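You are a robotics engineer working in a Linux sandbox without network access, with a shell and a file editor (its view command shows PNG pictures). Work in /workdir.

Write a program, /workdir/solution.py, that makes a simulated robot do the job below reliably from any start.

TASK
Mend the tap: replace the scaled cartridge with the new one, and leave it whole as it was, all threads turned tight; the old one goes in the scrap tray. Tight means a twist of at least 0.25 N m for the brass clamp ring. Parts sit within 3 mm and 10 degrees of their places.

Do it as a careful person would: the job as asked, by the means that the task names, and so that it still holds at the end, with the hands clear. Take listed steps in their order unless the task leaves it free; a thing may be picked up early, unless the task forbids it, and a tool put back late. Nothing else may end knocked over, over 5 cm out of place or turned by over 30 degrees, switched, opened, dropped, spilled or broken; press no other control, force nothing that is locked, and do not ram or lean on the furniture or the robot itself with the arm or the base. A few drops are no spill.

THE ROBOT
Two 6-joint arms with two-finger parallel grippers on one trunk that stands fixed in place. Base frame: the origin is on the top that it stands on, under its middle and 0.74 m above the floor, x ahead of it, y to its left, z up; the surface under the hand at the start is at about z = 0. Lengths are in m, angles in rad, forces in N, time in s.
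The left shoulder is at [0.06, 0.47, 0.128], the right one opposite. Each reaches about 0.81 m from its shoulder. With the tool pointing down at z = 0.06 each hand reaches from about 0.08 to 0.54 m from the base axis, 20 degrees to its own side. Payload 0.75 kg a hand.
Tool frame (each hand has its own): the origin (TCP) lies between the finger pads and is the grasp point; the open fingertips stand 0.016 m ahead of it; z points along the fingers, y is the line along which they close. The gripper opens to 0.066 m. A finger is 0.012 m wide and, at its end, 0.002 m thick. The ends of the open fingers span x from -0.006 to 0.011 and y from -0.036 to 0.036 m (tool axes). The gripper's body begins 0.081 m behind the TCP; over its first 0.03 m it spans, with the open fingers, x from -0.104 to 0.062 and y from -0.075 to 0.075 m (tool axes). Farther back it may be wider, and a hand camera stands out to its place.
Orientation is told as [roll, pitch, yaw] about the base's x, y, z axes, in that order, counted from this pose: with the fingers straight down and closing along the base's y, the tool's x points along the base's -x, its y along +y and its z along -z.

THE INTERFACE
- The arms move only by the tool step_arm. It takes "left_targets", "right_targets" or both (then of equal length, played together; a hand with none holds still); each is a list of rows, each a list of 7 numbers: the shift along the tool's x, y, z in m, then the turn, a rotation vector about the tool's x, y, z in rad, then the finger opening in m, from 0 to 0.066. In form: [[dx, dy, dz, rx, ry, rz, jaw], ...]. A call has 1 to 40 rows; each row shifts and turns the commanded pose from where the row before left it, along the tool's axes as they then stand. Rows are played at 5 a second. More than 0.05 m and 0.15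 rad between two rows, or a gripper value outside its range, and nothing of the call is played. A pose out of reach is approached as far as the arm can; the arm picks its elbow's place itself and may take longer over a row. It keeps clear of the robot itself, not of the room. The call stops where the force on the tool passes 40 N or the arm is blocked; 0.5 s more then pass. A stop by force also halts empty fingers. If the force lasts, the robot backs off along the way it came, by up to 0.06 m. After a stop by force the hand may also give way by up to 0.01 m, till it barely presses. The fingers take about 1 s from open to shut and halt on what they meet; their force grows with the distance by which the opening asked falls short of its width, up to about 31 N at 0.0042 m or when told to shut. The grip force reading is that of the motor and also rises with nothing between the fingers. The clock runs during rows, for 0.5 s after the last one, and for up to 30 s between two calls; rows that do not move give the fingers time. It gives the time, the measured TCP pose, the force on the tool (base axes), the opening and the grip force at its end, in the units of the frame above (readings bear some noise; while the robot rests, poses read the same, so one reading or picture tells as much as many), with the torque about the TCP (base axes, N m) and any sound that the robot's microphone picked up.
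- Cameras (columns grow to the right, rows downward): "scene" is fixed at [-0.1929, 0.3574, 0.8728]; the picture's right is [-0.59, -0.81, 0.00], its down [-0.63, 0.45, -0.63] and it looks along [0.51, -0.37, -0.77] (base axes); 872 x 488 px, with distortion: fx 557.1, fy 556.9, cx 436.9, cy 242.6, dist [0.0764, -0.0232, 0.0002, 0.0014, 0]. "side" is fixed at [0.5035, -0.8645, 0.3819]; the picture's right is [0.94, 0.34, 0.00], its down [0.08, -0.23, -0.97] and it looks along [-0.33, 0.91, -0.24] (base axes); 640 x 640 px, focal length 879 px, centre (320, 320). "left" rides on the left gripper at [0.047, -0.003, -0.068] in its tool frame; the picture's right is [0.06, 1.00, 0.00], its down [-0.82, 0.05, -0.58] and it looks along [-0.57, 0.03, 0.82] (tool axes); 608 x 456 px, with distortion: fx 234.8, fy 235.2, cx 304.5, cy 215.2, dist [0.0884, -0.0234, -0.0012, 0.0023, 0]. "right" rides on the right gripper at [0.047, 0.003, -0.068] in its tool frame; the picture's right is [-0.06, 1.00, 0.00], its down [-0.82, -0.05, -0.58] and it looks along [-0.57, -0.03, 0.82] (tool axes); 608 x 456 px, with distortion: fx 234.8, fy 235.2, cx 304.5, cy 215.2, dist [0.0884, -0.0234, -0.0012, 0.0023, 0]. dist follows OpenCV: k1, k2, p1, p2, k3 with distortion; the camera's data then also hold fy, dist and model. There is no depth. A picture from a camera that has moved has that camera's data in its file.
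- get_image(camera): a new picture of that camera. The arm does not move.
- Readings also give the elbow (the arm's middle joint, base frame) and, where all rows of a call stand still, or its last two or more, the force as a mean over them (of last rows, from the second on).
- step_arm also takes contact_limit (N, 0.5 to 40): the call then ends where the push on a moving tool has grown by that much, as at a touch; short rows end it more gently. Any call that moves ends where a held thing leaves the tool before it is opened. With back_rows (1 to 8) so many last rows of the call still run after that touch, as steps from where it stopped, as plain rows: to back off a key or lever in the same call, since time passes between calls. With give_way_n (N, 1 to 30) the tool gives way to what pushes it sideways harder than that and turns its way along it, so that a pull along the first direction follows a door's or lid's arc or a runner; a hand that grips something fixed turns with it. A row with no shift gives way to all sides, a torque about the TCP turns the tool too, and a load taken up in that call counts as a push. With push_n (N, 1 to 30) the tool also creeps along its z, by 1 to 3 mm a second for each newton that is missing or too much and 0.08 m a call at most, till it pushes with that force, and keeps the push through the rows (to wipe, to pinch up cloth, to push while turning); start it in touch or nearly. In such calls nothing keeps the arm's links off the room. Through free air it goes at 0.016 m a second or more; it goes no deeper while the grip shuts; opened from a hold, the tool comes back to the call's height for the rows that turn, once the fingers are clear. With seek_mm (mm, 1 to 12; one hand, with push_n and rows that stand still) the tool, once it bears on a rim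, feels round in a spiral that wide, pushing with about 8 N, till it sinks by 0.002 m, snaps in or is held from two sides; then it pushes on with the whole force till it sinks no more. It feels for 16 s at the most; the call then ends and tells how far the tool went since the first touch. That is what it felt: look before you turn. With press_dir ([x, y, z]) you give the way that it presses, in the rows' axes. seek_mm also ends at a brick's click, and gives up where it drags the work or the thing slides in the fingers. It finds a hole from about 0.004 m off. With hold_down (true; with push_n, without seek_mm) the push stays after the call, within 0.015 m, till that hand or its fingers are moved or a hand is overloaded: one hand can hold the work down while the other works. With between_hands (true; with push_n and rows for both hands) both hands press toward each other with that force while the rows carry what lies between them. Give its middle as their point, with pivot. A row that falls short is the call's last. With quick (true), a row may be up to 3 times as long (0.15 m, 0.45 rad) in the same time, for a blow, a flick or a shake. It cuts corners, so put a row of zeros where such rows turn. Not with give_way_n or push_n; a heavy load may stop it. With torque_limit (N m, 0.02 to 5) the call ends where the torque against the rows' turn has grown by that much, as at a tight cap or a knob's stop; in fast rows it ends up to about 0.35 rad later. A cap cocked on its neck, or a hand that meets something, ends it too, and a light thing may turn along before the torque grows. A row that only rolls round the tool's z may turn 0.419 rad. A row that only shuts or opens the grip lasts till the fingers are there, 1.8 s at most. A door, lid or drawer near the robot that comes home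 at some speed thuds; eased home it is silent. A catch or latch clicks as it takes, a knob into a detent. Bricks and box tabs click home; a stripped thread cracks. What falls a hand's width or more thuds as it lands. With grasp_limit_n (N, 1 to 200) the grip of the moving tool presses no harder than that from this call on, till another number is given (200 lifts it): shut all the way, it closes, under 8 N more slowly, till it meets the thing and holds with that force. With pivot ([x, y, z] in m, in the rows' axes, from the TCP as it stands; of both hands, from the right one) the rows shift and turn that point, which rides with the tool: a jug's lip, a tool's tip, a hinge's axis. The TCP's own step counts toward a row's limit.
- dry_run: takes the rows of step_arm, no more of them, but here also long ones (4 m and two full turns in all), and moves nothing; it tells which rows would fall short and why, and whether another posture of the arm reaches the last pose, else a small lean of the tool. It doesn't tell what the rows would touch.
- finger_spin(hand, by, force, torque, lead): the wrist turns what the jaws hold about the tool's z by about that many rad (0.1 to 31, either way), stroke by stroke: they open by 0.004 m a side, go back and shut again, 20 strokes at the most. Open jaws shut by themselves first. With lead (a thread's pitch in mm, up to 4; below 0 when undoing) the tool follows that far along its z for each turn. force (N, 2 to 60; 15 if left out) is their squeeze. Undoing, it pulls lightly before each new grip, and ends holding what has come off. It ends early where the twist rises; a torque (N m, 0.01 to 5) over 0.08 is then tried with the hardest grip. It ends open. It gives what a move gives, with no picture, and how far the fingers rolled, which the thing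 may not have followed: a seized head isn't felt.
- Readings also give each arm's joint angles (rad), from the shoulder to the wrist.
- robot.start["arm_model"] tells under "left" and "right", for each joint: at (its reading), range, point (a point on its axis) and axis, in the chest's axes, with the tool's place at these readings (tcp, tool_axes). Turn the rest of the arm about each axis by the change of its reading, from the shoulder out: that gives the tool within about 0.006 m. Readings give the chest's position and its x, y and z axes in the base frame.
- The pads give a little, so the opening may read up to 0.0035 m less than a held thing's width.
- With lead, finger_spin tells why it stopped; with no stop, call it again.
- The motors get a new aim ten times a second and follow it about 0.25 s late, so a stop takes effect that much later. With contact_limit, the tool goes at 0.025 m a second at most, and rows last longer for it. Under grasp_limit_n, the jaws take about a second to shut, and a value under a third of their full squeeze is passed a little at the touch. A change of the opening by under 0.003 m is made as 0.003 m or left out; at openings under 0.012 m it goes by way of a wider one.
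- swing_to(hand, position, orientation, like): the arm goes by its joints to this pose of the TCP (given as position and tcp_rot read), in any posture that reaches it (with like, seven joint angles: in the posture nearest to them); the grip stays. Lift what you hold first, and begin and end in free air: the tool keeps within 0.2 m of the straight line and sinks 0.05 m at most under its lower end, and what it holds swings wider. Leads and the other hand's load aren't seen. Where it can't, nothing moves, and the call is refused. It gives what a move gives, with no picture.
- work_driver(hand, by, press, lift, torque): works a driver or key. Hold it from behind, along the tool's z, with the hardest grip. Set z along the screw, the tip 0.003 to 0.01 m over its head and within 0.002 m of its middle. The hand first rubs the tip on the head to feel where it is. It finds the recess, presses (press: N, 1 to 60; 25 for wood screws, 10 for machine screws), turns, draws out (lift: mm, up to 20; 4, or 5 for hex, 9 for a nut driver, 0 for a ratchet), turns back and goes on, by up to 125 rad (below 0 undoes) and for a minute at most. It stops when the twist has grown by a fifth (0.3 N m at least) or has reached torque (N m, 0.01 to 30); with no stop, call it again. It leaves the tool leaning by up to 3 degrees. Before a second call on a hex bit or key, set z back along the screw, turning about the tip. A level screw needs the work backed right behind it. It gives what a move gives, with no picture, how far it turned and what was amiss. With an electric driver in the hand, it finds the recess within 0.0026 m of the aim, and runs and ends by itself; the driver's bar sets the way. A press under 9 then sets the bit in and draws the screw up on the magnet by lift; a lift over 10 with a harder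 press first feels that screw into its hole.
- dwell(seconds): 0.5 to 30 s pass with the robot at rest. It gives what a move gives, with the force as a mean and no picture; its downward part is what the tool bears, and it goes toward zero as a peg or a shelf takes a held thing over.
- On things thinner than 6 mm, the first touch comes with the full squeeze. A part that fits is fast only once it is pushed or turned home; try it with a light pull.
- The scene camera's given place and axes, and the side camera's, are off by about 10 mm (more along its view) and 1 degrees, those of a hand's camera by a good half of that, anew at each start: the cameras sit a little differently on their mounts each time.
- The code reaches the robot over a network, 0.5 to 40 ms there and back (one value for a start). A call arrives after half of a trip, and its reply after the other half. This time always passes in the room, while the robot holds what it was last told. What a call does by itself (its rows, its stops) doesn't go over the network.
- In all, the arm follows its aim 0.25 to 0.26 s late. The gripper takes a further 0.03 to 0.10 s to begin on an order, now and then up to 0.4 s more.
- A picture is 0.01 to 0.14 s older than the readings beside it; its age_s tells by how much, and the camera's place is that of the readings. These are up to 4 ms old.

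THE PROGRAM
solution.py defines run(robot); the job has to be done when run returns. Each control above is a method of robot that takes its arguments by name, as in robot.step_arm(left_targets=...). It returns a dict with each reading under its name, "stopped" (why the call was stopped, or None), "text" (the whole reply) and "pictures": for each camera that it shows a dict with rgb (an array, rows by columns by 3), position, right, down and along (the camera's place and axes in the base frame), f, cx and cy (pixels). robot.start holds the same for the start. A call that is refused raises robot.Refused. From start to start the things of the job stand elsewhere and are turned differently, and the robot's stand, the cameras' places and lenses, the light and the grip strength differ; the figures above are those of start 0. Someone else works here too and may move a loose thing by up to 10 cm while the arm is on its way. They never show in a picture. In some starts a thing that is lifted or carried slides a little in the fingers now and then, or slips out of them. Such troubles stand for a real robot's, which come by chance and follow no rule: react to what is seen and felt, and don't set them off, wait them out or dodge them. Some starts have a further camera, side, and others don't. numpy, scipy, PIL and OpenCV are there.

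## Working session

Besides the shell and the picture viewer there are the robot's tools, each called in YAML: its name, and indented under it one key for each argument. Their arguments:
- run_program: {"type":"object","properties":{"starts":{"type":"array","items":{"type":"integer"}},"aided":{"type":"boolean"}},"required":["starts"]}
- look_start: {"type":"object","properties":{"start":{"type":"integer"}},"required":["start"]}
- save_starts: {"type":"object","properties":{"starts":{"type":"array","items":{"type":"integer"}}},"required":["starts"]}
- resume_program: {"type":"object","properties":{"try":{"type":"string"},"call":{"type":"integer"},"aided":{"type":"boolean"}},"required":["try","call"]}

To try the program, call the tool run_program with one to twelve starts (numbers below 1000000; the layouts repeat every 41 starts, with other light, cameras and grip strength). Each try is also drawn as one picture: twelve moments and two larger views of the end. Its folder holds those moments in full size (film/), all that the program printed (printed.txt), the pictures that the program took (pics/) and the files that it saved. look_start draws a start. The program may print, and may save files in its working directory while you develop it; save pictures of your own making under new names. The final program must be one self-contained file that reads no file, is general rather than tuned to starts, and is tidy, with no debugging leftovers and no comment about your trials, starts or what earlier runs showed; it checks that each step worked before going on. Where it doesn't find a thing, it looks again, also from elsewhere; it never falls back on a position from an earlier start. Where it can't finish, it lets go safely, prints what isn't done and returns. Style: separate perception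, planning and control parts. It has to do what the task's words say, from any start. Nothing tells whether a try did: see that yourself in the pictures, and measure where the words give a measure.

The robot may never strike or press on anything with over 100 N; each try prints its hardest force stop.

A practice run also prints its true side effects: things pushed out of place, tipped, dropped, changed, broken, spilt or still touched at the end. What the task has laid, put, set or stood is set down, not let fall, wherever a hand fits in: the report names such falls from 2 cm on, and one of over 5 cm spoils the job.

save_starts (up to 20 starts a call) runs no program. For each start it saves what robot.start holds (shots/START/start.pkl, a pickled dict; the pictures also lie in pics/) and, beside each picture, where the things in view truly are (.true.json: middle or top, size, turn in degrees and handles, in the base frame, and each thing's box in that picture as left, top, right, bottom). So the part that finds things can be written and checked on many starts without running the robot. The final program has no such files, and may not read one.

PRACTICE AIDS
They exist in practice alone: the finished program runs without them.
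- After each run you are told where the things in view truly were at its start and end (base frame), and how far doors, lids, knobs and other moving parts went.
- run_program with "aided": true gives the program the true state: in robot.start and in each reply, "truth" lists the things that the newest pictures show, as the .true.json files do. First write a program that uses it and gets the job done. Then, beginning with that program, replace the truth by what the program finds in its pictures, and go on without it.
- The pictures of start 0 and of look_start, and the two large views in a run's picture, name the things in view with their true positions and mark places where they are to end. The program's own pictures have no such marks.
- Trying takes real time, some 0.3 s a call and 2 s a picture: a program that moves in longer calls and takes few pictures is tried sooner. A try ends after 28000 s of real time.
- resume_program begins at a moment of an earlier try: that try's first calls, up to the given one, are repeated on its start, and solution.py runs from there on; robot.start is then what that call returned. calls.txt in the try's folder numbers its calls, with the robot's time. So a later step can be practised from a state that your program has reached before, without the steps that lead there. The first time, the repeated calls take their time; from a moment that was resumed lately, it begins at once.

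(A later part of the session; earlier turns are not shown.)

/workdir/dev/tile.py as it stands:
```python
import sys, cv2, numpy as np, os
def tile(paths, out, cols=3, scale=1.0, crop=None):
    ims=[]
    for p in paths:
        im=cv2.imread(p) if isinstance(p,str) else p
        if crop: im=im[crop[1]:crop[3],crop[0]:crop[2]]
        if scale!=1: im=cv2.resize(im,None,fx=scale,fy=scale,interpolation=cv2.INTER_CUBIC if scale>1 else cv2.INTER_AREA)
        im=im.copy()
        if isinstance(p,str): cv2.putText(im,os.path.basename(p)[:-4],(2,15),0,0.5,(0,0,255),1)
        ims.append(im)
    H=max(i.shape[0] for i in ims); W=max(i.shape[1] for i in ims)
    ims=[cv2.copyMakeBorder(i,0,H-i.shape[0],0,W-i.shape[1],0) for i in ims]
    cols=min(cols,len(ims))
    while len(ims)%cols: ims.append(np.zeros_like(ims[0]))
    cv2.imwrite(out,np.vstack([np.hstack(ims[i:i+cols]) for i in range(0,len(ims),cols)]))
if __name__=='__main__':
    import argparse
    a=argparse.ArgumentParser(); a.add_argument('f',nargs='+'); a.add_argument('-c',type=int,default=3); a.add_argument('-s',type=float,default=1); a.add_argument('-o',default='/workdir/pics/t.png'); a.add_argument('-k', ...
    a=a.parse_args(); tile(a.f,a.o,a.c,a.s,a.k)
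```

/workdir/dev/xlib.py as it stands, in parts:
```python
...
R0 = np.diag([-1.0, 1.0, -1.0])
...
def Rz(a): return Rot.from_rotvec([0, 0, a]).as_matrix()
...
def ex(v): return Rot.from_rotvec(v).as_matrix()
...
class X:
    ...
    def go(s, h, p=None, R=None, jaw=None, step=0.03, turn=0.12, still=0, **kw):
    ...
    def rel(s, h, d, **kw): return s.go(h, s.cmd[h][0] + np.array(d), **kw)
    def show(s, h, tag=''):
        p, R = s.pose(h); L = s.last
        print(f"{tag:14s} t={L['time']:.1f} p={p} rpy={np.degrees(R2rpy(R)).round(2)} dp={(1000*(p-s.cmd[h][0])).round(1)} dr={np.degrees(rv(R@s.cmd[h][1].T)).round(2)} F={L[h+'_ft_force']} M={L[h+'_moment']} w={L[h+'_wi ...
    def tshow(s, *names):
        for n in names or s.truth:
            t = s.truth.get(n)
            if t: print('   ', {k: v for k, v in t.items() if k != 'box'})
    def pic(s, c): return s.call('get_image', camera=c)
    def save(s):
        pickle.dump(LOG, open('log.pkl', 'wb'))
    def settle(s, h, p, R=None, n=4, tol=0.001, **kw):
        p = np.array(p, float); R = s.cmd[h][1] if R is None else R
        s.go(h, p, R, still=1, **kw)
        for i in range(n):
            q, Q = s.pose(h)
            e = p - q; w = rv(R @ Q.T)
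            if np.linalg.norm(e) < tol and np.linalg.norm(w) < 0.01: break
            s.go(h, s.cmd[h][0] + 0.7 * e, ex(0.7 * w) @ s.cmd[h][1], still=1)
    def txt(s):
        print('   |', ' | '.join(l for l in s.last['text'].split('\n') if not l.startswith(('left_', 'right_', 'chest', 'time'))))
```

run_program:
  starts: [0]
  aided: true

```text
start 0: the program ran to its end; ended at 40 s after 48 calls; force stops 0; side effects: none; picture: runs/005_start0/film.png
truly, at the start (base frame, m): spare basin tap middle [0.226, 0.099, 0.055], turned -75.0 degrees; new cartridge middle [0.302, 0.354, 0.042], turned -153.0 degrees; chrome dome middle [0.245, 0.105, 0.117], turned -75.0 degrees; chrome lever middle [0.207, 0.094, 0.15], turned -75.0 degrees; scrap top [0.244, -0.141, 0.004], turned -81.0 degrees; cartridge board middle [0.257, 0.362, 0.004], turned -61.0 degrees; tap leaflet middle [0.527, 0.162, 0.133], turned -81.0 degrees; blue shorts middle [0.539, -0.299, 0.033], its own corners (two of the hem, then the upper outer ends) [[0.493, -0.289, 0.001], [0.502, -0.419, 0.001], [0.607, -0.417, 0.006], [0.632, -0.269, 0.002]], the middle of its top edge [0.559, -0.375, 0.001], 18% lying open
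truly, at the end (base frame, m): spare basin tap middle [0.226, 0.099, 0.055], turned -75.0 degrees; new cartridge middle [0.302, 0.354, 0.042], turned -153.0 degrees; brass clamp ring middle [0.245, 0.105, 0.113], turned -75.0 degrees; chrome dome middle [0.245, 0.105, 0.117], turned -75.0 degrees; chrome lever middle [0.293, 0.219, 0.012], turned -90.0 degrees; scaled cartridge middle [0.246, 0.103, 0.118], turned -75.0 degrees; scrap top [0.244, -0.141, 0.004], turned -81.0 degrees; tap leaflet middle [0.527, 0.162, 0.133], turned -81.0 degrees; scrap tray middle [0.244, -0.141, 0.018], turned -81.0 degrees; cartridge board middle [0.257, 0.362, 0.004], turned -61.0 degrees; blue shorts middle [0.539, -0.299, 0.033], its own corners (two of the hem, then the upper outer ends) [[0.493, -0.289, 0.001], [0.502, -0.419, 0.001], [0.607, -0.417, 0.006], [0.632, -0.269, 0.002]], the middle of its top edge [0.559, -0.375, 0.001], 18% lying open
stop=None
   | left joints allow a turn about the tool's z of: [3.665, -2.269]
    {'name': 'chrome lever', 'centre': [0.293, 0.219, 0.012], 'size': [0.042, 0.121, 0.024], 'yaw': -90.0, 'tilt': 0, 'foot_top_z': [0.0, 0.024]}
open           t=34.6 p=[0.3326 0.2181 0.0201] rpy=[-0.29 -0.52 -0.11] dp=[ 2.6 -1.9 10.1] dr=[-0.29 -0.52 -0.12] F=[0.9, -0.6, 0.0] M=[-0.07, 0.07, 0.04] w=0.066 g=0.3 stop=None
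    {'name': 'chrome lever', 'centre': [0.293, 0.219, 0.012], 'size': [0.042, 0.121, 0.024], 'yaw': -90.0, 'tilt': 0, 'foot_top_z': [0.0, 0.024]}
above          t=39.9 p=[0.2447 0.105  0.1999] rpy=[ 0.11 -0.29 15.01] dp=[-0.6  2.8 -0. ] dr=[ 0.43 -0.39  0.02] F=[-5.7, 13.6, -7.2] M=[-0.18, -0.14, -0.06] w=0.066 g=0.1 stop=None
    {'name': 'spare basin tap', 'centre': [0.226, 0.099, 0.055], 'size': [0.16, 0.19, 0.11], 'yaw': -75.0, 'tilt': 0, 'foot_top_z': [0.0, 0.11]}
    {'name': 'new cartridge', 'centre': [0.302, 0.354, 0.042], 'size': [0.038, 0.035, 0.068], 'yaw': -153.0, 'tilt': 0, 'foot_top_z': [0.008, 0.076]}
    {'name': 'chrome dome', 'centre': [0.245, 0.105, 0.117], 'size': [0.058, 0.058, 0.038], 'yaw': -75.0, 'tilt': 0, 'foot_top_z': [0.098, 0.136]}
    {'name': 'chrome lever', 'centre': [0.293, 0.219, 0.012], 'size': [0.042, 0.121, 0.024], 'yaw': -90.0, 'tilt': 0, 'foot_top_z': [0.0, 0.024]}
    {'name': 'scrap', 'top': [0.244, -0.141, 0.004], 'size': [0.144, 0.114], 'yaw': -81.0}
    {'name': 'cartridge board', 'centre': [0.257, 0.362, 0.004], 'size': [0.12, 0.12, 0.008], 'yaw': -61.0, 'tilt': 0, 'foot_top_z': [0.0, 0.008]}
    {'name': 'tap leaflet', 'centre': [0.527, 0.162, 0.133], 'size': [0.42, 0.193, 0.265], 'yaw': -81.0, 'tilt': 0, 'foot_top_z': [0.0, 0.265]}
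    {'name': 'blue shorts', 'centre': [0.539, -0.299, 0.033], 'corners': [[0.446, -0.225, 0.034], [0.501, -0.449, 0.002], [0.62, -0.423, 0.003], [0.593, -0.194, 0.001]], 'top_z': 0.115, 'own_corners': [[0.493, -0.289, 0.001], [0.502, -0.419, 0.001], [0.607, -0.417, 0.006], [0.632, -0.269, 0.002]], 'lies_open': 0.18, 'neck': [0.559, -0.375, 0.001]}
    {'name': 'scrap tray', 'centre': [0.244, -0.141, 0.018], 'size': [0.15, 0.12, 0.035], 'yaw': -81.0, 'tilt': 0, 'foot_top_z': [0.0, 0.035]}
    {'name': 'scaled cartridge', 'centre': [0.246, 0.103, 0.118], 'size': [0.038, 0.035, 0.068], 'yaw': -75.0, 'tilt': 0, 'foot_top_z': [0.084, 0.152]}
    {'name': 'brass clamp ring', 'centre': [0.245, 0.105, 0.113], 'size': [0.051, 0.051, 0.024], 'yaw': -75.0, 'tilt': 0, 'foot_top_z': [0.101, 0.125]}
```

```bash
cd /workdir/runs/005_start0; grep -v -e "joints allow" -e "'name'" printed.txt | cut -c1-220; grep lever printed.txt | head -2; ls pics | grep png | tr '\n' ' '; tail -3 calls.txt; cd pics; python3 /workdir/dev/tile.py $(ls *.png | grep -v 000_) -c 4 -s 0.75
```

```text
above          t=7.1 p=[0.2455 0.1048 0.2008] rpy=[-0.29  0.11 15.01] dp=[ -0.5  -0.6 -11.9] dr=[ 1.75  0.71 -0.12] F=[3.4, -9.1, -0.3] M=[0.3, 0.14, 0.02] w=0.066 g=0.0 stop=None
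at             t=9.2 p=[0.2445 0.1054 0.158 ] rpy=[-0.11 -0.34 15.01] dp=[0.6 1.  2.4] dr=[-0.04 -0.61  0.02] F=[1.9, -2.6, 5.1] M=[0.26, 0.23, -0.03] w=0.066 g=0.1 stop=None
grip           t=10.8 p=[0.2445 0.1036 0.1577] rpy=[-0.52 -0.23 15.07] dp=[ 0.6 -0.8  2.1] dr=[-0.45 -0.61  0.08] F=[0.2, -2.1, 2.4] M=[-0.11, -0.17, -0.01] w=0.0409 g=30.7 stop=None
pull           t=12.1 p=[0.2446 0.1035 0.1579] rpy=[ 0.11 -0.11 15.13] dp=[ 0.7 -0.9 -3.7] dr=[ 0.13 -0.33  0.13] F=[-3.6, 8.9, -11.0] M=[-0.92, -0.47, 0.01] w=0.041 g=31.1 stop=None
pull           t=13.2 p=[0.2446 0.104  0.1608] rpy=[ 0.57  0.   15.07] dp=[ 0.7 -0.4 -6.8] dr=[ 0.54 -0.1   0.08] F=[-1.2, 3.4, -9.1] M=[-0.37, -0.27, -0.02] w=0.041 g=30.9 stop=None
pull           t=14.3 p=[0.2441 0.104  0.1654] rpy=[ 0.8   0.11 15.13] dp=[ 0.2 -0.4 -8.2] dr=[0.73 0.07 0.13] F=[-1.8, 3.5, -9.2] M=[-0.38, -0.28, -0.03] w=0.041 g=31.2 stop=None
pull           t=15.5 p=[0.2437 0.1047 0.1705] rpy=[ 1.26  0.23 15.13] dp=[-0.2  0.3 -9.1] dr=[1.14 0.3  0.13] F=[-1.7, 3.4, -7.7] M=[-0.34, -0.17, -0.01] w=0.041 g=30.6 stop=None
pull           t=16.6 p=[0.2438 0.1046 0.1763] rpy=[ 1.49  0.17 15.13] dp=[-0.1  0.2 -9.3] dr=[1.38 0.3  0.13] F=[-3.3, 5.0, -8.1] M=[-0.32, -0.15, 0.03] w=0.041 g=31.1 stop=None
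pull           t=17.8 p=[0.2436 0.1049 0.1805] rpy=[ 1.6   0.17 15.13] dp=[ -0.3   0.5 -11.1] dr=[1.49 0.33 0.13] F=[-1.9, 4.7, -8.3] M=[-0.31, -0.16, 0.04] w=0.041 g=30.9 stop=None
pull           t=18.9 p=[0.2438 0.1045 0.1863] rpy=[ 1.72  0.29 15.13] dp=[ -0.1   0.1 -11.3] dr=[1.57 0.47 0.13] F=[-1.4, 3.6, -8.1] M=[-0.29, -0.12, -0.01] w=0.041 g=30.9 stop=None
pull           t=20.0 p=[0.2441 0.1041 0.1937] rpy=[ 1.72  0.17 15.13] dp=[ 0.2 -0.3 -9.9] dr=[1.6  0.36 0.13] F=[-2.1, 4.4, -8.2] M=[-0.31, -0.19, -0.04] w=0.041 g=31.2 stop=None
low            t=24.2 p=[0.3314 0.2186 0.0553] rpy=[-0.11 -0.29 -0.23] dp=[ 1.4 -1.4  5.3] dr=[-0.12 -0.29 -0.23] F=[0.8, -1.0, 4.0] M=[0.21, 0.11, -0.05] w=0.041 g=30.7 stop=None
down           t=25.2 p=[0.3317 0.2182 0.0488] rpy=[-0.11 -0.29 -0.23] dp=[ 1.7 -1.8  3.8] dr=[-0.12 -0.29 -0.23] F=[1.0, -1.6, 5.0] M=[0.25, 0.18, -0.01] w=0.041 g=31.5 stop=None
down           t=26.1 p=[0.3323 0.2183 0.0439] rpy=[-0.11 -0.29 -0.11] dp=[ 2.3 -1.7  3.9] dr=[-0.11 -0.29 -0.11] F=[1.8, -1.5, 4.9] M=[0.27, 0.2, -0.06] w=0.041 g=30.9 stop=None
down           t=27.0 p=[0.3325 0.2184 0.0388] rpy=[-0.11 -0.23 -0.11] dp=[ 2.5 -1.6  3.8] dr=[-0.11 -0.23 -0.11] F=[0.9, -1.8, 4.9] M=[0.27, 0.15, -0.04] w=0.041 g=30.9 stop=None
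down           t=28.0 p=[0.3325 0.218  0.0347] rpy=[-0.11 -0.29 -0.11] dp=[ 2.5 -2.   4.7] dr=[-0.11 -0.29 -0.11] F=[1.5, -1.3, 4.8] M=[0.24, 0.22, -0.01] w=0.041 g=30.7 stop=None
down           t=28.9 p=[0.3321 0.2185 0.0301] rpy=[-0.11 -0.29 -0.11] dp=[ 2.1 -1.5  5.1] dr=[-0.11 -0.29 -0.11] F=[1.2, -1.9, 3.3] M=[0.28, 0.18, -0.02] w=0.041 g=30.9 stop=None
down           t=29.9 p=[0.3316 0.2186 0.0244] rpy=[-0.11 -0.29 -0.11] dp=[ 1.6 -1.4  4.4] dr=[-0.11 -0.29 -0.11] F=[1.3, -2.8, 5.0] M=[0.25, 0.18, -0.02] w=0.041 g=31.0 stop=None
down           t=30.8 p=[0.332  0.2187 0.0205] rpy=[-0.11 -0.23 -0.11] dp=[ 2.  -1.3  5.5] dr=[-0.11 -0.23 -0.11] F=[-1.6, 0.7, 8.8] M=[0.4, 0.14, -0.01] w=0.041 g=30.4 stop=None
down           t=31.7 p=[0.3326 0.218  0.02  ] rpy=[-0.29 -0.52 -0.11] dp=[ 2.6 -2.  10. ] dr=[-0.29 -0.52 -0.12] F=[-1.1, 0.7, 20.8] M=[0.58, 0.43, -0.03] w=0.041 g=30.6 stop=None
open           t=34.6 p=[0.3326 0.2181 0.0201] rpy=[-0.29 -0.52 -0.11] dp=[ 2.6 -1.9 10.1] dr=[-0.29 -0.52 -0.12] F=[0.9, -0.6, 0.0] M=[-0.07, 0.07, 0.04] w=0.066 g=0.3 stop=None
above          t=39.9 p=[0.2447 0.105  0.1999] rpy=[ 0.11 -0.29 15.01] dp=[-0.6  2.8 -0. ] dr=[ 0.43 -0.39  0.02] F=[-5.7, 13.6, -7.2] M=[-0.18, -0.14, -0.06] w=0.066 g=0.1 stop=None
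    {'name': 'chrome lever', 'centre': [0.206, 0.095, 0.186], 'size': [0.042, 0.121, 0.024], 'yaw': -75.0, 'tilt': 1, 'foot_top_z': [0.173, 0.199]}
    {'name': 'chrome lever', 'centre': [0.293, 0.219, 0.012], 'size': [0.042, 0.121, 0.024], 'yaw': -90.0, 'tilt': 0, 'foot_top_z': [0.0, 0.024]}
000_left.png 000_right.png 000_scene.png 000_side.png 008_left.png 011_left.png 012_side.png 015_left.png 016_side.png 026_left.png 027_side.png 031_side.png 032_left.png 043_left.png 044_side.png 047_left.png 049_left.png 054_left.png 055_side.png 46 39.9 s step_arm
47 39.9 s get_image
48 39.9 s get_image
```

View /workdir/pics/t.png

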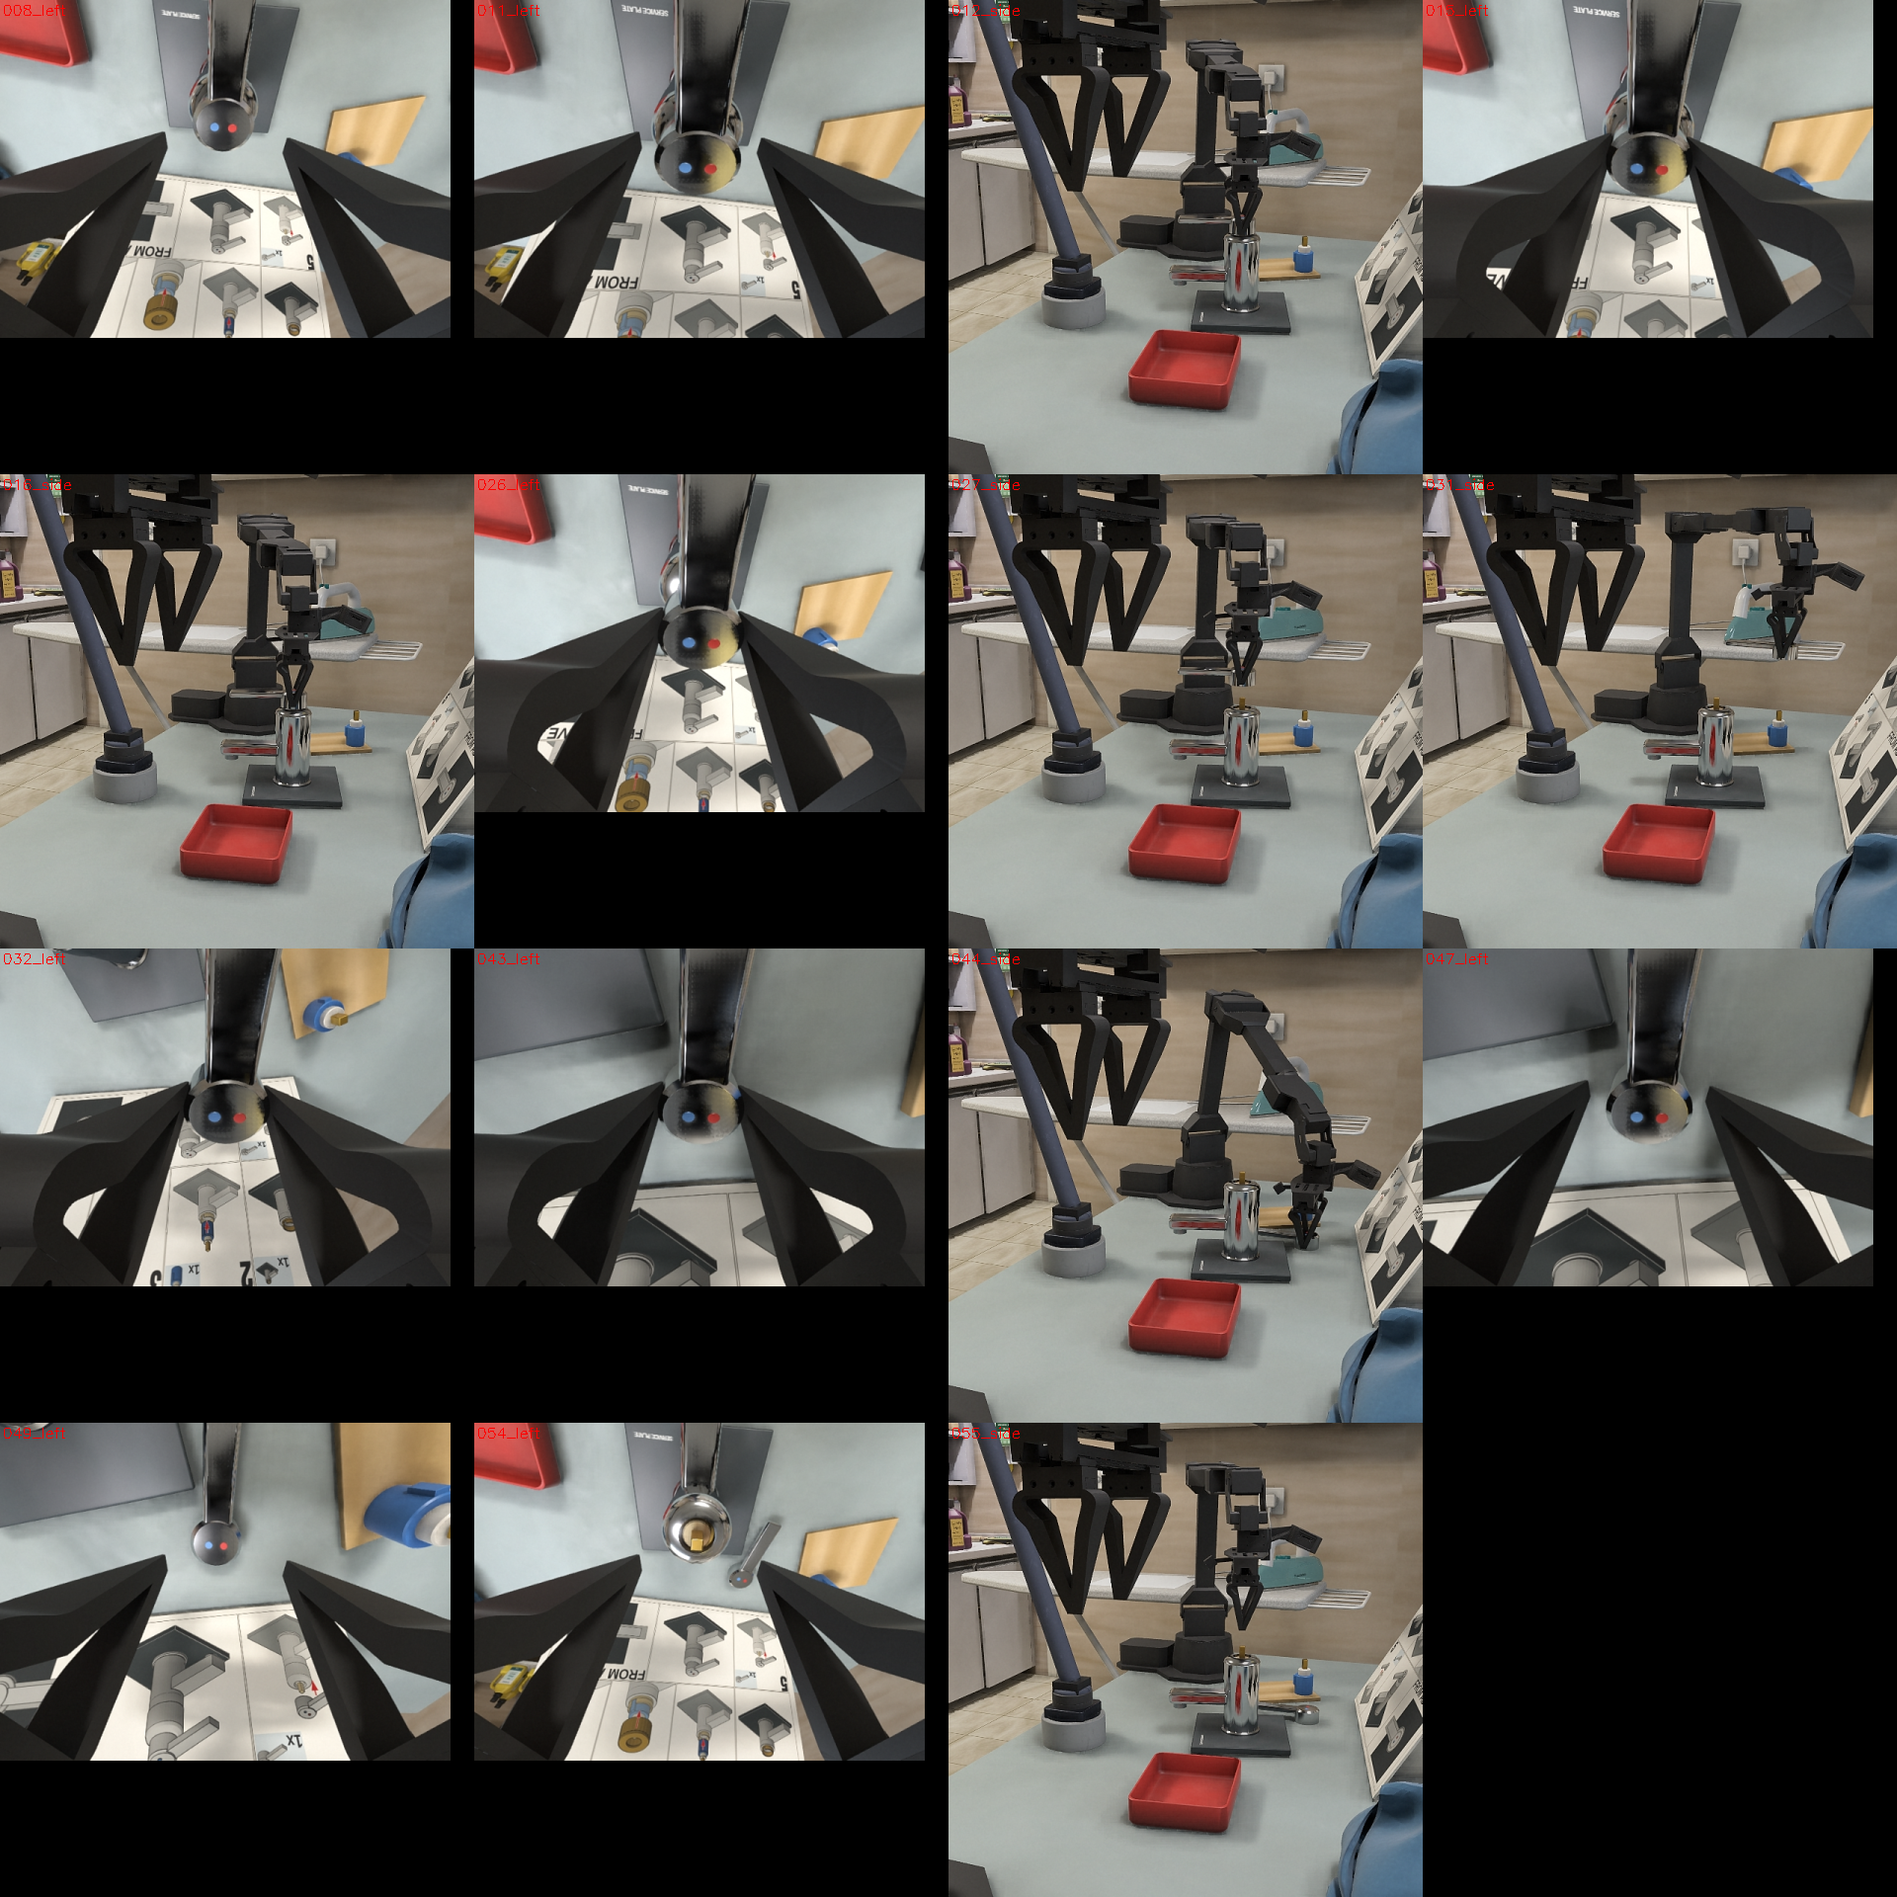

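```bash
cd /workdir && cat > dev/e3.py <<'E'
def run(robot):
    x = X(robot)
    h = 'left'
    x.cmd[h] = (x.cmd[h][0] + np.array([0.0006, -0.0028, 0]), ex(np.radians([-0.43, 0.39, 0])) @ x.cmd[h][1])
    c = np.array([0.245, 0.105, 0]); yaw = np.radians(15)
    R = Rz(yaw) @ R0
    Z = np.array([0, 0, 1.])
    x.settle(h, c + 0.16 * Z, R); x.show(h, 'above'); x.pic(h)
    x.settle(h, c + 0.122 * Z, R); x.show(h, 'at'); x.pic(h)
    x.go(h, jaw=0.0, still=2); x.show(h, 'grip'); x.pic(h)
    for i in range(3):
        x.rel(h, 0.005 * Z, step=0.003); x.show(h, 'pull')
    x.pic('side'); x.tshow('chrome dome', 'spare basin tap')
    x.rel(h, -0.015 * Z, step=0.003); x.show(h, 'back')
    for i in range(10):
        x.go(h, R=Rz(0.1) @ x.cmd[h][1]); x.show(h, 'turn'); x.txt()
    x.pic(h); x.tshow('chrome dome', 'spare basin tap')
    x.save()
E
cat dev/xlib.py dev/e3.py > solution.py
```

```text
(no output)
```

resume_program:
  try: "runs/005_start0"
  call: 48
  aided: true

```text
start 0: the program ran to its end; ended at 57 s after 24 calls; force stops 0; side effects: tp dome is still touched; picture: runs/006_start0/film.png
truly, at the start (base frame, m): spare basin tap middle [0.226, 0.099, 0.055], turned -75.0 degrees; new cartridge middle [0.302, 0.354, 0.042], turned -153.0 degrees; chrome dome middle [0.245, 0.105, 0.117], turned -75.0 degrees; chrome lever middle [0.207, 0.094, 0.15], turned -75.0 degrees; scrap top [0.244, -0.141, 0.004], turned -81.0 degrees; cartridge board middle [0.257, 0.362, 0.004], turned -61.0 degrees; tap leaflet middle [0.527, 0.162, 0.133], turned -81.0 degrees; blue shorts middle [0.539, -0.299, 0.033], its own corners (two of the hem, then the upper outer ends) [[0.493, -0.289, 0.001], [0.502, -0.419, 0.001], [0.607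, -0.417, 0.006], [0.632, -0.269, 0.002]], the middle of its top edge [0.559, -0.375, 0.001], 18% lying open
truly, at the end (base frame, m): spare basin tap middle [0.226, 0.099, 0.055], turned -75.0 degrees; new cartridge middle [0.302, 0.354, 0.042], turned -153.0 degrees; brass clamp ring middle [0.245, 0.105, 0.113], turned -75.0 degrees; chrome dome middle [0.246, 0.104, 0.118], turned -18.0 degrees; chrome lever middle [0.293, 0.219, 0.012], turned -90.0 degrees; scaled cartridge middle [0.246, 0.103, 0.118], turned -75.0 degrees; scrap top [0.244, -0.141, 0.004], turned -81.0 degrees; scrap tray middle [0.244, -0.141, 0.018], turned -81.0 degrees; tap leaflet middle [0.527, 0.162, 0.133], turned -81.0 degrees; cartridge board middle [0.257, 0.362, 0.004], turned -61.0 degrees; blue shorts middle [0.539, -0.299, 0.033], its own corners (two of the hem, then the upper outer ends) [[0.493, -0.289, 0.001], [0.502, -0.419, 0.001], [0.607, -0.417, 0.006], [0.632, -0.269, 0.002]], the middle of its top edge [0.559, -0.375, 0.001], 18% lying open
y=[-0.29 -0.17 25.61] dp=[ 0.5 -1.2  4.8] dr=[-0.09 -0.46 -0.92] F=[2.5, -4.3, 13.9] M=[0.04, 0.2, -0.1] w=0.0565 g=30.8 stop=None
   | left joints allow a turn about the tool's z of: [4.538, -1.396]
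turn           t=52.1 p=[0.2455 0.1039 0.1235] rpy=[-0.29 -0.23 31.23] dp=[ 0.4 -1.   4.8] dr=[-0.02 -0.52 -1.03] F=[0.8, -4.0, 14.2] M=[0.09, 0.19, -0.13] w=0.0565 g=30.8 stop=None
   | left joints allow a turn about the tool's z of: [4.712, -1.396]
turn           t=52.9 p=[0.2455 0.1038 0.1235] rpy=[-0.4  0.  36.9] dp=[ 0.4 -1.1  4.8] dr=[-0.2  -0.4  -1.09] F=[1.6, -5.3, 15.2] M=[0.51, 0.19, -0.11] w=0.0565 g=30.6 stop=None
   | left joints allow a turn about the tool's z of: [4.712, -1.222]
turn           t=53.6 p=[0.2454 0.1038 0.1235] rpy=[-0.29  0.   42.97] dp=[ 0.3 -1.1  4.8] dr=[-0.07 -0.34 -0.75] F=[1.3, -4.0, 14.1] M=[0.1, 0.18, -0.04] w=0.0565 g=31.2 stop=None
   | left joints allow a turn about the tool's z of: [4.887, -1.047]
turn           t=54.4 p=[0.2453 0.104  0.1235] rpy=[-0.29  0.11 48.82] dp=[ 0.2 -0.9  4.8] dr=[-0.12 -0.27 -0.63] F=[-1.2, 0.1, 11.1] M=[-0.17, -0.01, -0.09] w=0.0565 g=30.8 stop=None
   | left joints allow a turn about the tool's z of: [4.887, -1.047]
turn           t=55.1 p=[0.2452 0.1042 0.1235] rpy=[-0.29  0.11 54.43] dp=[ 0.1 -0.7  4.8] dr=[-0.1  -0.28 -0.75] F=[-1.1, 2.0, 10.4] M=[-0.2, 0.03, -0.11] w=0.0565 g=30.6 stop=None
   | left joints allow a turn about the tool's z of: [5.061, -0.873]
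turn           t=55.8 p=[0.2451 0.1044 0.1235] rpy=[-0.17  0.06 59.99] dp=[ 0.  -0.5  4.8] dr=[ 0.04 -0.22 -0.92] F=[-0.7, -0.2, 10.9] M=[-0.04, 0.06, -0.13] w=0.0565 g=30.8 stop=None
   | left joints allow a turn about the tool's z of: [5.236, -0.873]
turn           t=56.6 p=[0.245  0.1044 0.1235] rpy=[-0.23  0.06 65.89] dp=[-0.1 -0.5  4.8] dr=[ 0.04 -0.27 -0.75] F=[-0.5, -1.6, 11.9] M=[0.24, 0.13, -0.1] w=0.0565 g=30.9 stop=None
   | left joints allow a turn about the tool's z of: [5.236, -0.698]
turn           t=57.3 p=[0.2447 0.1045 0.1231] rpy=[-0.23  0.11 71.62] dp=[-0.4 -0.4  4.4] dr=[ 0.01 -0.24 -0.75] F=[-2.1, 1.7, 8.2] M=[-0.12, -0.03, -0.1] w=0.0565 g=30.9 stop=None
   | left joints allow a turn about the tool's z of: [5.411, -0.698]
    {'name': 'chrome dome', 'centre': [0.246, 0.104, 0.118], 'size': [0.058, 0.058, 0.038], 'yaw': -18.0, 'tilt': 1, 'foot_top_z': [0.099, 0.137]}
    {'name': 'spare basin tap', 'centre': [0.226, 0.099, 0.055], 'size': [0.16, 0.19, 0.11], 'yaw': -75.0, 'tilt': 0, 'foot_top_z': [0.0, 0.11]}
```

```bash
cd /workdir/runs/006_start0; grep -v -e "joints allow" printed.txt | cut -c1-200 | head -12;  ls pics | grep png | tr '\n' ' '; cd pics; python3 /workdir/dev/tile.py $(ls *left.png | tail -4) -c 4 -s 1.5 -k 150 0 460 300
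```

```text
above          t=42.0 p=[0.2447 0.1053 0.1602] rpy=[-0.   -0.29 14.9 ] dp=[-0.4  0.   3.6] dr=[-0.05 -0.6  -0.18] F=[-0.9, 1.9, 2.2] M=[0.11, 0.04, 0.04] w=0.066 g=0.1 stop=None
at             t=44.1 p=[0.2449 0.1047 0.1228] rpy=[-0.29 -0.29 14.9 ] dp=[-0.2 -0.2  4.1] dr=[-0.15 -0.54 -0.18] F=[1.3, -1.6, 5.5] M=[0.29, 0.06, 0.03] w=0.066 g=0.1 stop=None
grip           t=45.5 p=[0.2451 0.1042 0.1224] rpy=[-0.52 -0.29 14.9 ] dp=[ 0.  -0.7  3.7] dr=[-0.37 -0.6  -0.18] F=[-1.3, 0.9, 3.1] M=[-0.16, -0.16, -0.02] w=0.0565 g=31.2 stop=None
pull           t=46.5 p=[0.2444 0.1054 0.1224] rpy=[ 0.   -0.17 14.9 ] dp=[-0.7  0.5 -1.3] dr=[ 0.1  -0.36 -0.18] F=[-3.5, 6.8, -5.6] M=[-0.38, -0.22, 0.01] w=0.0565 g=30.9 stop=None
pull           t=47.4 p=[0.2445 0.1053 0.1254] rpy=[ 0.29 -0.11 14.9 ] dp=[-0.6  0.4 -3.3] dr=[ 0.36 -0.23 -0.18] F=[-4.4, 4.7, -6.7] M=[-0.36, -0.24, 0.02] w=0.0565 g=30.4 stop=None
pull           t=48.4 p=[0.2445 0.1051 0.1294] rpy=[ 0.52 -0.11 14.9 ] dp=[-0.6  0.2 -4.3] dr=[ 0.58 -0.17 -0.18] F=[-3.2, 6.2, -6.4] M=[-0.35, -0.18, 0.04] w=0.0565 g=30.7 stop=None
    {'name': 'chrome dome', 'centre': [0.245, 0.106, 0.124], 'size': [0.058, 0.058, 0.038], 'yaw': -75.0, 'tilt': 1, 'foot_top_z': [0.105, 0.143]}
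    {'name': 'spare basin tap', 'centre': [0.226, 0.099, 0.055], 'size': [0.16, 0.19, 0.11], 'yaw': -75.0, 'tilt': 0, 'foot_top_z': [0.0, 0.11]}
back           t=49.9 p=[0.2455 0.104  0.1238] rpy=[-0.23 -0.23 15.01] dp=[ 0.4 -0.9  5.1] dr=[-0.11 -0.47 -0.06] F=[0.6, -1.8, 7.2] M=[0.3, 0.11, 0.05] w=0.0565 g=30.8 stop=None
turn           t=50.7 p=[0.2456 0.1036 0.1235] rpy=[-0.29 -0.17 20.17] dp=[ 0.5 -1.3  4.8] dr=[-0.14 -0.45 -0.63] F=[2.9, -5.0, 12.6] M=[0.33, 0.29, -0.07] w=0.0565 g=30.7 stop=None
turn           t=51.4 p=[0.2456 0.1037 0.1235] rpy=[-0.29 -0.17 25.61] dp=[ 0.5 -1.2  4.8] dr=[-0.09 -0.46 -0.92] F=[2.5, -4.3, 13.9] M=[0.04, 0.2, -0.1] w=0.0565 g=30.8 stop=None
turn           t=52.1 p=[0.2455 0.1039 0.1235] rpy=[-0.29 -0.23 31.23] dp=[ 0.4 -1.   4.8] dr=[-0.02 -0.52 -1.03] F=[0.8, -4.0, 14.2] M=[0.09, 0.19, -0.13] w=0.0565 g=30.8 stop=None
056_side.png 059_left.png 062_left.png 065_left.png 069_side.png 083_left.png 
```

View /workdir/pics/t.png

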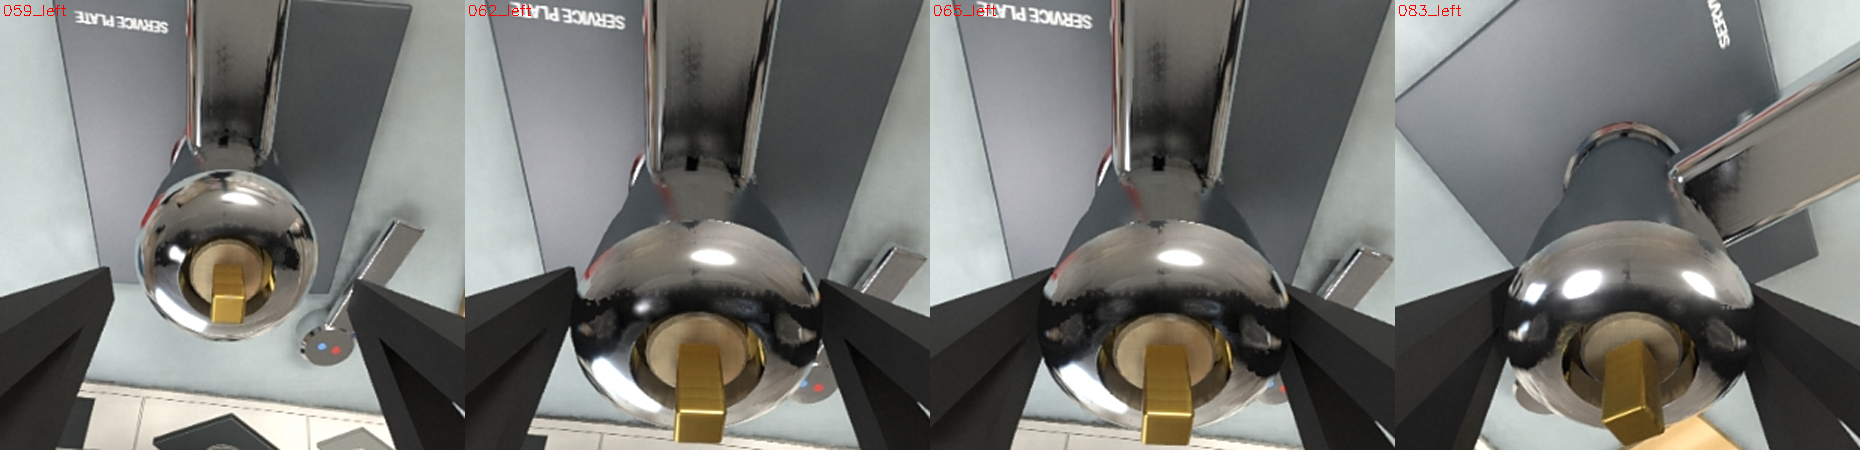

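```bash
cd /workdir && cat > dev/e4.py <<'E'
def run(robot):
    x = X(robot)
    h = 'left'
    x.jaw[h] = 0.0
    x.cmd[h] = (x.cmd[h][0] + np.array([0.0004, 0.0004, -0.0044]), ex(np.radians([0, 0.24, 0.75])) @ x.cmd[h][1])
    c = np.array([0.245, 0.105, 0]); yaw = np.radians(15)
    R = Rz(yaw) @ R0
    Z = np.array([0, 0, 1.])
    x.go(h, R=R)
    x.go(h, c + 0.21 * Z, step=0.005); x.show(h, 'lifted'); x.pic(h); x.pic('side')
    P = np.array([0.16, 0.26, 0])
    x.go(h, P + 0.21 * Z)
    x.go(h, P + 0.04 * Z)
    x.go(h, P + 0.014 * Z, step=0.004); x.show(h, 'down')
    x.go(h, jaw=0.066, still=2); x.pic(h)
    x.go(h, P + 0.1 * Z); x.pic(h)
    x.go(h, P + 0.21 * Z)
    x.settle(h, c + 0.2 * Z, R); x.pic(h); x.pic('side')
    x.settle(h, c + 0.16 * Z, R); x.show(h, 'above'); x.pic(h)
    x.settle(h, c + 0.12 * Z, R); x.show(h, 'at'); x.pic(h)
    x.go(h, jaw=0.0, still=2); x.show(h, 'grip'); x.pic(h)
    for i in range(12):
        x.go(h, R=Rz(0.05) @ x.cmd[h][1]); x.show(h, 'turn')
    x.pic(h); x.tshow('brass clamp ring', 'spare basin tap')
    for k in range(2):
        x.go(h, R=Rz(1.2) @ x.cmd[h][1]); x.show(h, 'turn')
        x.pic(h); x.tshow('brass clamp ring', 'spare basin tap')
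    x.save()
E
cat dev/xlib.py dev/e4.py > solution.py; tail -1 runs/006_start0/calls.txt
```

```text
72 57.4 s get_image
```

resume_program:
  try: "runs/006_start0"
  call: 72
  aided: true

```text
start 0: the program ran to its end; ended at 102 s after 47 calls; force stops 0; side effects: tp ring is still touched; picture: runs/007_start0/film.png
truly, at the start (base frame, m): spare basin tap middle [0.226, 0.099, 0.055], turned -75.0 degrees; new cartridge middle [0.302, 0.354, 0.042], turned -153.0 degrees; chrome dome middle [0.245, 0.105, 0.117], turned -75.0 degrees; chrome lever middle [0.207, 0.094, 0.15], turned -75.0 degrees; scrap top [0.244, -0.141, 0.004], turned -81.0 degrees; cartridge board middle [0.257, 0.362, 0.004], turned -61.0 degrees; tap leaflet middle [0.527, 0.162, 0.133], turned -81.0 degrees; blue shorts middle [0.539, -0.299, 0.033], its own corners (two of the hem, then the upper outer ends) [[0.493, -0.289, 0.001], [0.502, -0.419, 0.001], [0.607, -0.417, 0.006], [0.632, -0.269, 0.002]], the middle of its top edge [0.559, -0.375, 0.001], 18% lying open
truly, at the end (base frame, m): spare basin tap middle [0.226, 0.1, 0.055], turned -75.0 degrees; new cartridge middle [0.302, 0.354, 0.042], turned -153.0 degrees; brass clamp ring middle [0.245, 0.105, 0.113], turned 22.0 degrees; chrome dome middle [0.163, 0.259, 0.019], turned -75.0 degrees; chrome lever middle [0.293, 0.219, 0.012], turned -90.0 degrees; scaled cartridge middle [0.246, 0.103, 0.118], turned -75.0 degrees; scrap top [0.244, -0.141, 0.004], turned -81.0 degrees; scrap tray middle [0.244, -0.141, 0.018], turned -81.0 degrees; cartridge board middle [0.257, 0.362, 0.004], turned -61.0 degrees; tap leaflet middle [0.527, 0.162, 0.133], turned -81.0 degrees;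 blue shorts middle [0.539, -0.299, 0.033], its own corners (two of the hem, then the upper outer ends) [[0.493, -0.289, 0.001], [0.502, -0.419, 0.001], [0.607, -0.417, 0.006], [0.632, -0.269, 0.002]], the middle of its top edge [0.559, -0.375, 0.001], 18% lying open
.1043 0.1186] rpy=[ 0.11  0.11 31.8 ] dp=[ 0.6 -0.3  0.3] dr=[ 0.05 -0.4  -0.52] F=[-2.9, 5.9, 0.7] M=[-0.61, -0.1, -0.08] w=0.0502 g=30.8 stop=None
turn           t=94.3 p=[0.2448 0.1043 0.1186] rpy=[ 0.11  0.11 34.21] dp=[ 0.6 -0.3  0.3] dr=[ 0.07 -0.4  -0.98] F=[-3.9, 5.2, -0.5] M=[-0.4, -0.42, -0.1] w=0.0502 g=31.2 stop=None
turn           t=95.0 p=[0.2448 0.1044 0.1186] rpy=[ 0.11  0.11 37.3 ] dp=[ 0.6 -0.2  0.3] dr=[ 0.09 -0.39 -0.75] F=[-0.8, 1.0, 3.3] M=[-0.21, -0.28, -0.12] w=0.0502 g=31.1 stop=None
turn           t=95.8 p=[0.2448 0.1044 0.1186] rpy=[ 0.17  0.17 39.99] dp=[ 0.6 -0.2  0.3] dr=[ 0.12 -0.31 -0.92] F=[-3.1, 6.2, 0.5] M=[-0.35, -0.41, -0.1] w=0.0502 g=31.0 stop=None
turn           t=96.5 p=[0.2447 0.1045 0.1187] rpy=[ 0.23  0.23 43.03] dp=[ 0.5 -0.1  0.4] dr=[ 0.13 -0.22 -0.75] F=[-5.6, 9.5, -0.9] M=[-0.61, -0.17, -0.03] w=0.0502 g=30.6 stop=None
turn           t=97.2 p=[0.2447 0.1045 0.1187] rpy=[ 0.23  0.11 45.66] dp=[ 0.5 -0.1  0.4] dr=[ 0.23 -0.29 -0.98] F=[1.2, -4.2, 7.9] M=[0.35, 0.2, -0.09] w=0.0502 g=30.5 stop=None
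turn           t=98.0 p=[0.2447 0.1045 0.1187] rpy=[ 0.23  0.11 48.7 ] dp=[ 0.5 -0.1  0.4] dr=[ 0.24 -0.28 -0.81] F=[2.1, -3.3, 7.6] M=[0.33, 0.16, -0.11] w=0.0502 g=30.5 stop=None
    {'name': 'brass clamp ring', 'centre': [0.245, 0.105, 0.113], 'size': [0.051, 0.051, 0.024], 'yaw': -41.0, 'tilt': 0, 'foot_top_z': [0.101, 0.125]}
    {'name': 'spare basin tap', 'centre': [0.226, 0.1, 0.055], 'size': [0.16, 0.19, 0.11], 'yaw': -75.0, 'tilt': 0, 'foot_top_z': [0.0, 0.11]}
turn           t=100.8 p=[0.2433 0.1047 0.1183] rpy=[  0.29  -0.   111.9 ] dp=[-0.9  0.1 -0. ] dr=[ 0.43  0.21 -6.36] F=[-0.7, -4.5, 6.3] M=[0.46, 0.09, -0.12] w=0.0502 g=30.4 stop=None
    {'name': 'brass clamp ring', 'centre': [0.245, 0.105, 0.113], 'size': [0.051, 0.051, 0.024], 'yaw': 22.0, 'tilt': 0, 'foot_top_z': [0.101, 0.125]}
    {'name': 'spare basin tap', 'centre': [0.226, 0.1, 0.055], 'size': [0.16, 0.19, 0.11], 'yaw': -75.0, 'tilt': 0, 'foot_top_z': [0.0, 0.11]}
turn           t=101.5 p=[0.2434 0.1047 0.1183] rpy=[  0.29   0.   112.01] dp=[-0.8  0.1 -0. ] dr=[  0.26   0.45 -75.  ] F=[-2.3, -3.5, 5.8] M=[0.52, -0.17, -0.11] w=0.0502 g=30.8 stop=None
    {'name': 'brass clamp ring', 'centre': [0.245, 0.105, 0.113], 'size': [0.051, 0.051, 0.024], 'yaw': 22.0, 'tilt': 0, 'foot_top_z': [0.101, 0.125]}
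    {'name': 'spare basin tap', 'centre': [0.226, 0.1, 0.055], 'size': [0.16, 0.19, 0.11], 'yaw': -75.0, 'tilt': 0, 'foot_top_z': [0.0, 0.11]}
```

```bash
cd /workdir/runs/007_start0; grep -v -e "joints allow" printed.txt | cut -c1-200 | head -12;  ls pics | grep png | tr '\n' ' '; tail -8 calls.txt; cd pics; python3 /workdir/dev/tile.py $(ls *left.png | head -8) -c 4 -s 1.5 -k 150 0 460 300
```

```text
lifted         t=64.0 p=[0.2455 0.1036 0.1953] rpy=[ 1.78  0.23 14.9 ] dp=[  0.5  -1.4 -14.7] dr=[ 1.66  0.68 -0.11] F=[-0.1, -0.2, -7.2] M=[-0.3, -0.07, 0.0] w=0.0565 g=31.0 stop=None
down           t=69.5 p=[0.1631 0.2571 0.0232] rpy=[-1.32 -0.4  14.9 ] dp=[ 3.1 -2.9  9.2] dr=[-1.17 -0.73 -0.11] F=[-1.7, 5.7, 30.9] M=[0.59, 0.35, 0.05] w=0.0565 g=30.8 stop=None
above          t=82.8 p=[0.2447 0.1055 0.1576] rpy=[ 0.4   0.11 14.9 ] dp=[ 1.  -0.1  0. ] dr=[ 0.17 -0.5  -0.39] F=[-2.8, 4.4, -1.6] M=[-0.31, -0.2, -0.03] w=0.066 g=0.0 stop=None
at             t=87.7 p=[0.2442 0.1059 0.1184] rpy=[ 0.4   0.11 15.01] dp=[-0.   1.3  0.1] dr=[ 0.21 -0.32 -0.12] F=[-5.0, 9.3, -2.8] M=[-0.32, -0.16, 0.05] w=0.066 g=0.0 stop=None
grip           t=89.1 p=[0.245  0.104  0.1186] rpy=[-0.11  0.11 15.01] dp=[ 0.8 -0.6  0.3] dr=[-0.29 -0.46 -0.12] F=[-1.8, 3.7, -0.4] M=[-0.77, -0.24, 0.05] w=0.0502 g=30.9 stop=None
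turn           t=89.8 p=[0.245  0.104  0.1186] rpy=[-0.11  0.11 17.3 ] dp=[ 0.8 -0.6  0.3] dr=[-0.27 -0.47 -0.69] F=[-2.1, 1.9, -0.1] M=[-0.69, -0.17, -0.06] w=0.0502 g=30.7 stop=None
turn           t=90.6 p=[0.2449 0.1041 0.1186] rpy=[-0.11  0.11 20.4 ] dp=[ 0.7 -0.5  0.3] dr=[-0.24 -0.48 -0.46] F=[-2.4, 6.0, 0.7] M=[-0.7, -0.11, -0.02] w=0.0502 g=30.8 stop=None
turn           t=91.3 p=[0.2449 0.1041 0.1186] rpy=[ 0.    0.11 23.32] dp=[ 0.7 -0.5  0.3] dr=[-0.11 -0.45 -0.4 ] F=[-2.3, 4.8, 0.9] M=[-0.67, -0.09, -0.05] w=0.0502 g=30.5 stop=None
turn           t=92.1 p=[0.2449 0.1042 0.1186] rpy=[-0.    0.11 25.9 ] dp=[ 0.7 -0.4  0.3] dr=[-0.09 -0.45 -0.69] F=[-1.7, 2.2, 0.0] M=[-0.63, -0.14, -0.04] w=0.0502 g=31.0 stop=None
turn           t=92.8 p=[0.2449 0.1042 0.1186] rpy=[ 0.    0.11 28.82] dp=[ 0.7 -0.4  0.3] dr=[-0.07 -0.46 -0.63] F=[-2.0, 2.7, 0.4] M=[-0.6, -0.16, -0.03] w=0.0502 g=30.9 stop=None
turn           t=93.5 p=[0.2448 0.1043 0.1186] rpy=[ 0.11  0.11 31.8 ] dp=[ 0.6 -0.3  0.3] dr=[ 0.05 -0.4  -0.52] F=[-2.9, 5.9, 0.7] M=[-0.61, -0.1, -0.08] w=0.0502 g=30.8 stop=None
turn           t=94.3 p=[0.2448 0.1043 0.1186] rpy=[ 0.11  0.11 34.21] dp=[ 0.6 -0.3  0.3] dr=[ 0.07 -0.4  -0.98] F=[-3.9, 5.2, -0.5] M=[-0.4, -0.42, -0.1] w=0.0502 g=31.2 stop=None
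085_left.png 089_left.png 090_side.png 096_left.png 098_left.png 103_left.png 104_side.png 111_left.png 118_left.png 120_left.png 135_left.png 137_left.png 139_left.png 112 96.5 s step_arm
113 97.2 s step_arm
114 98.0 s step_arm
115 98.0 s get_image
116 100.8 s step_arm
117 100.8 s get_image
118 101.5 s step_arm
119 101.5 s get_image
```

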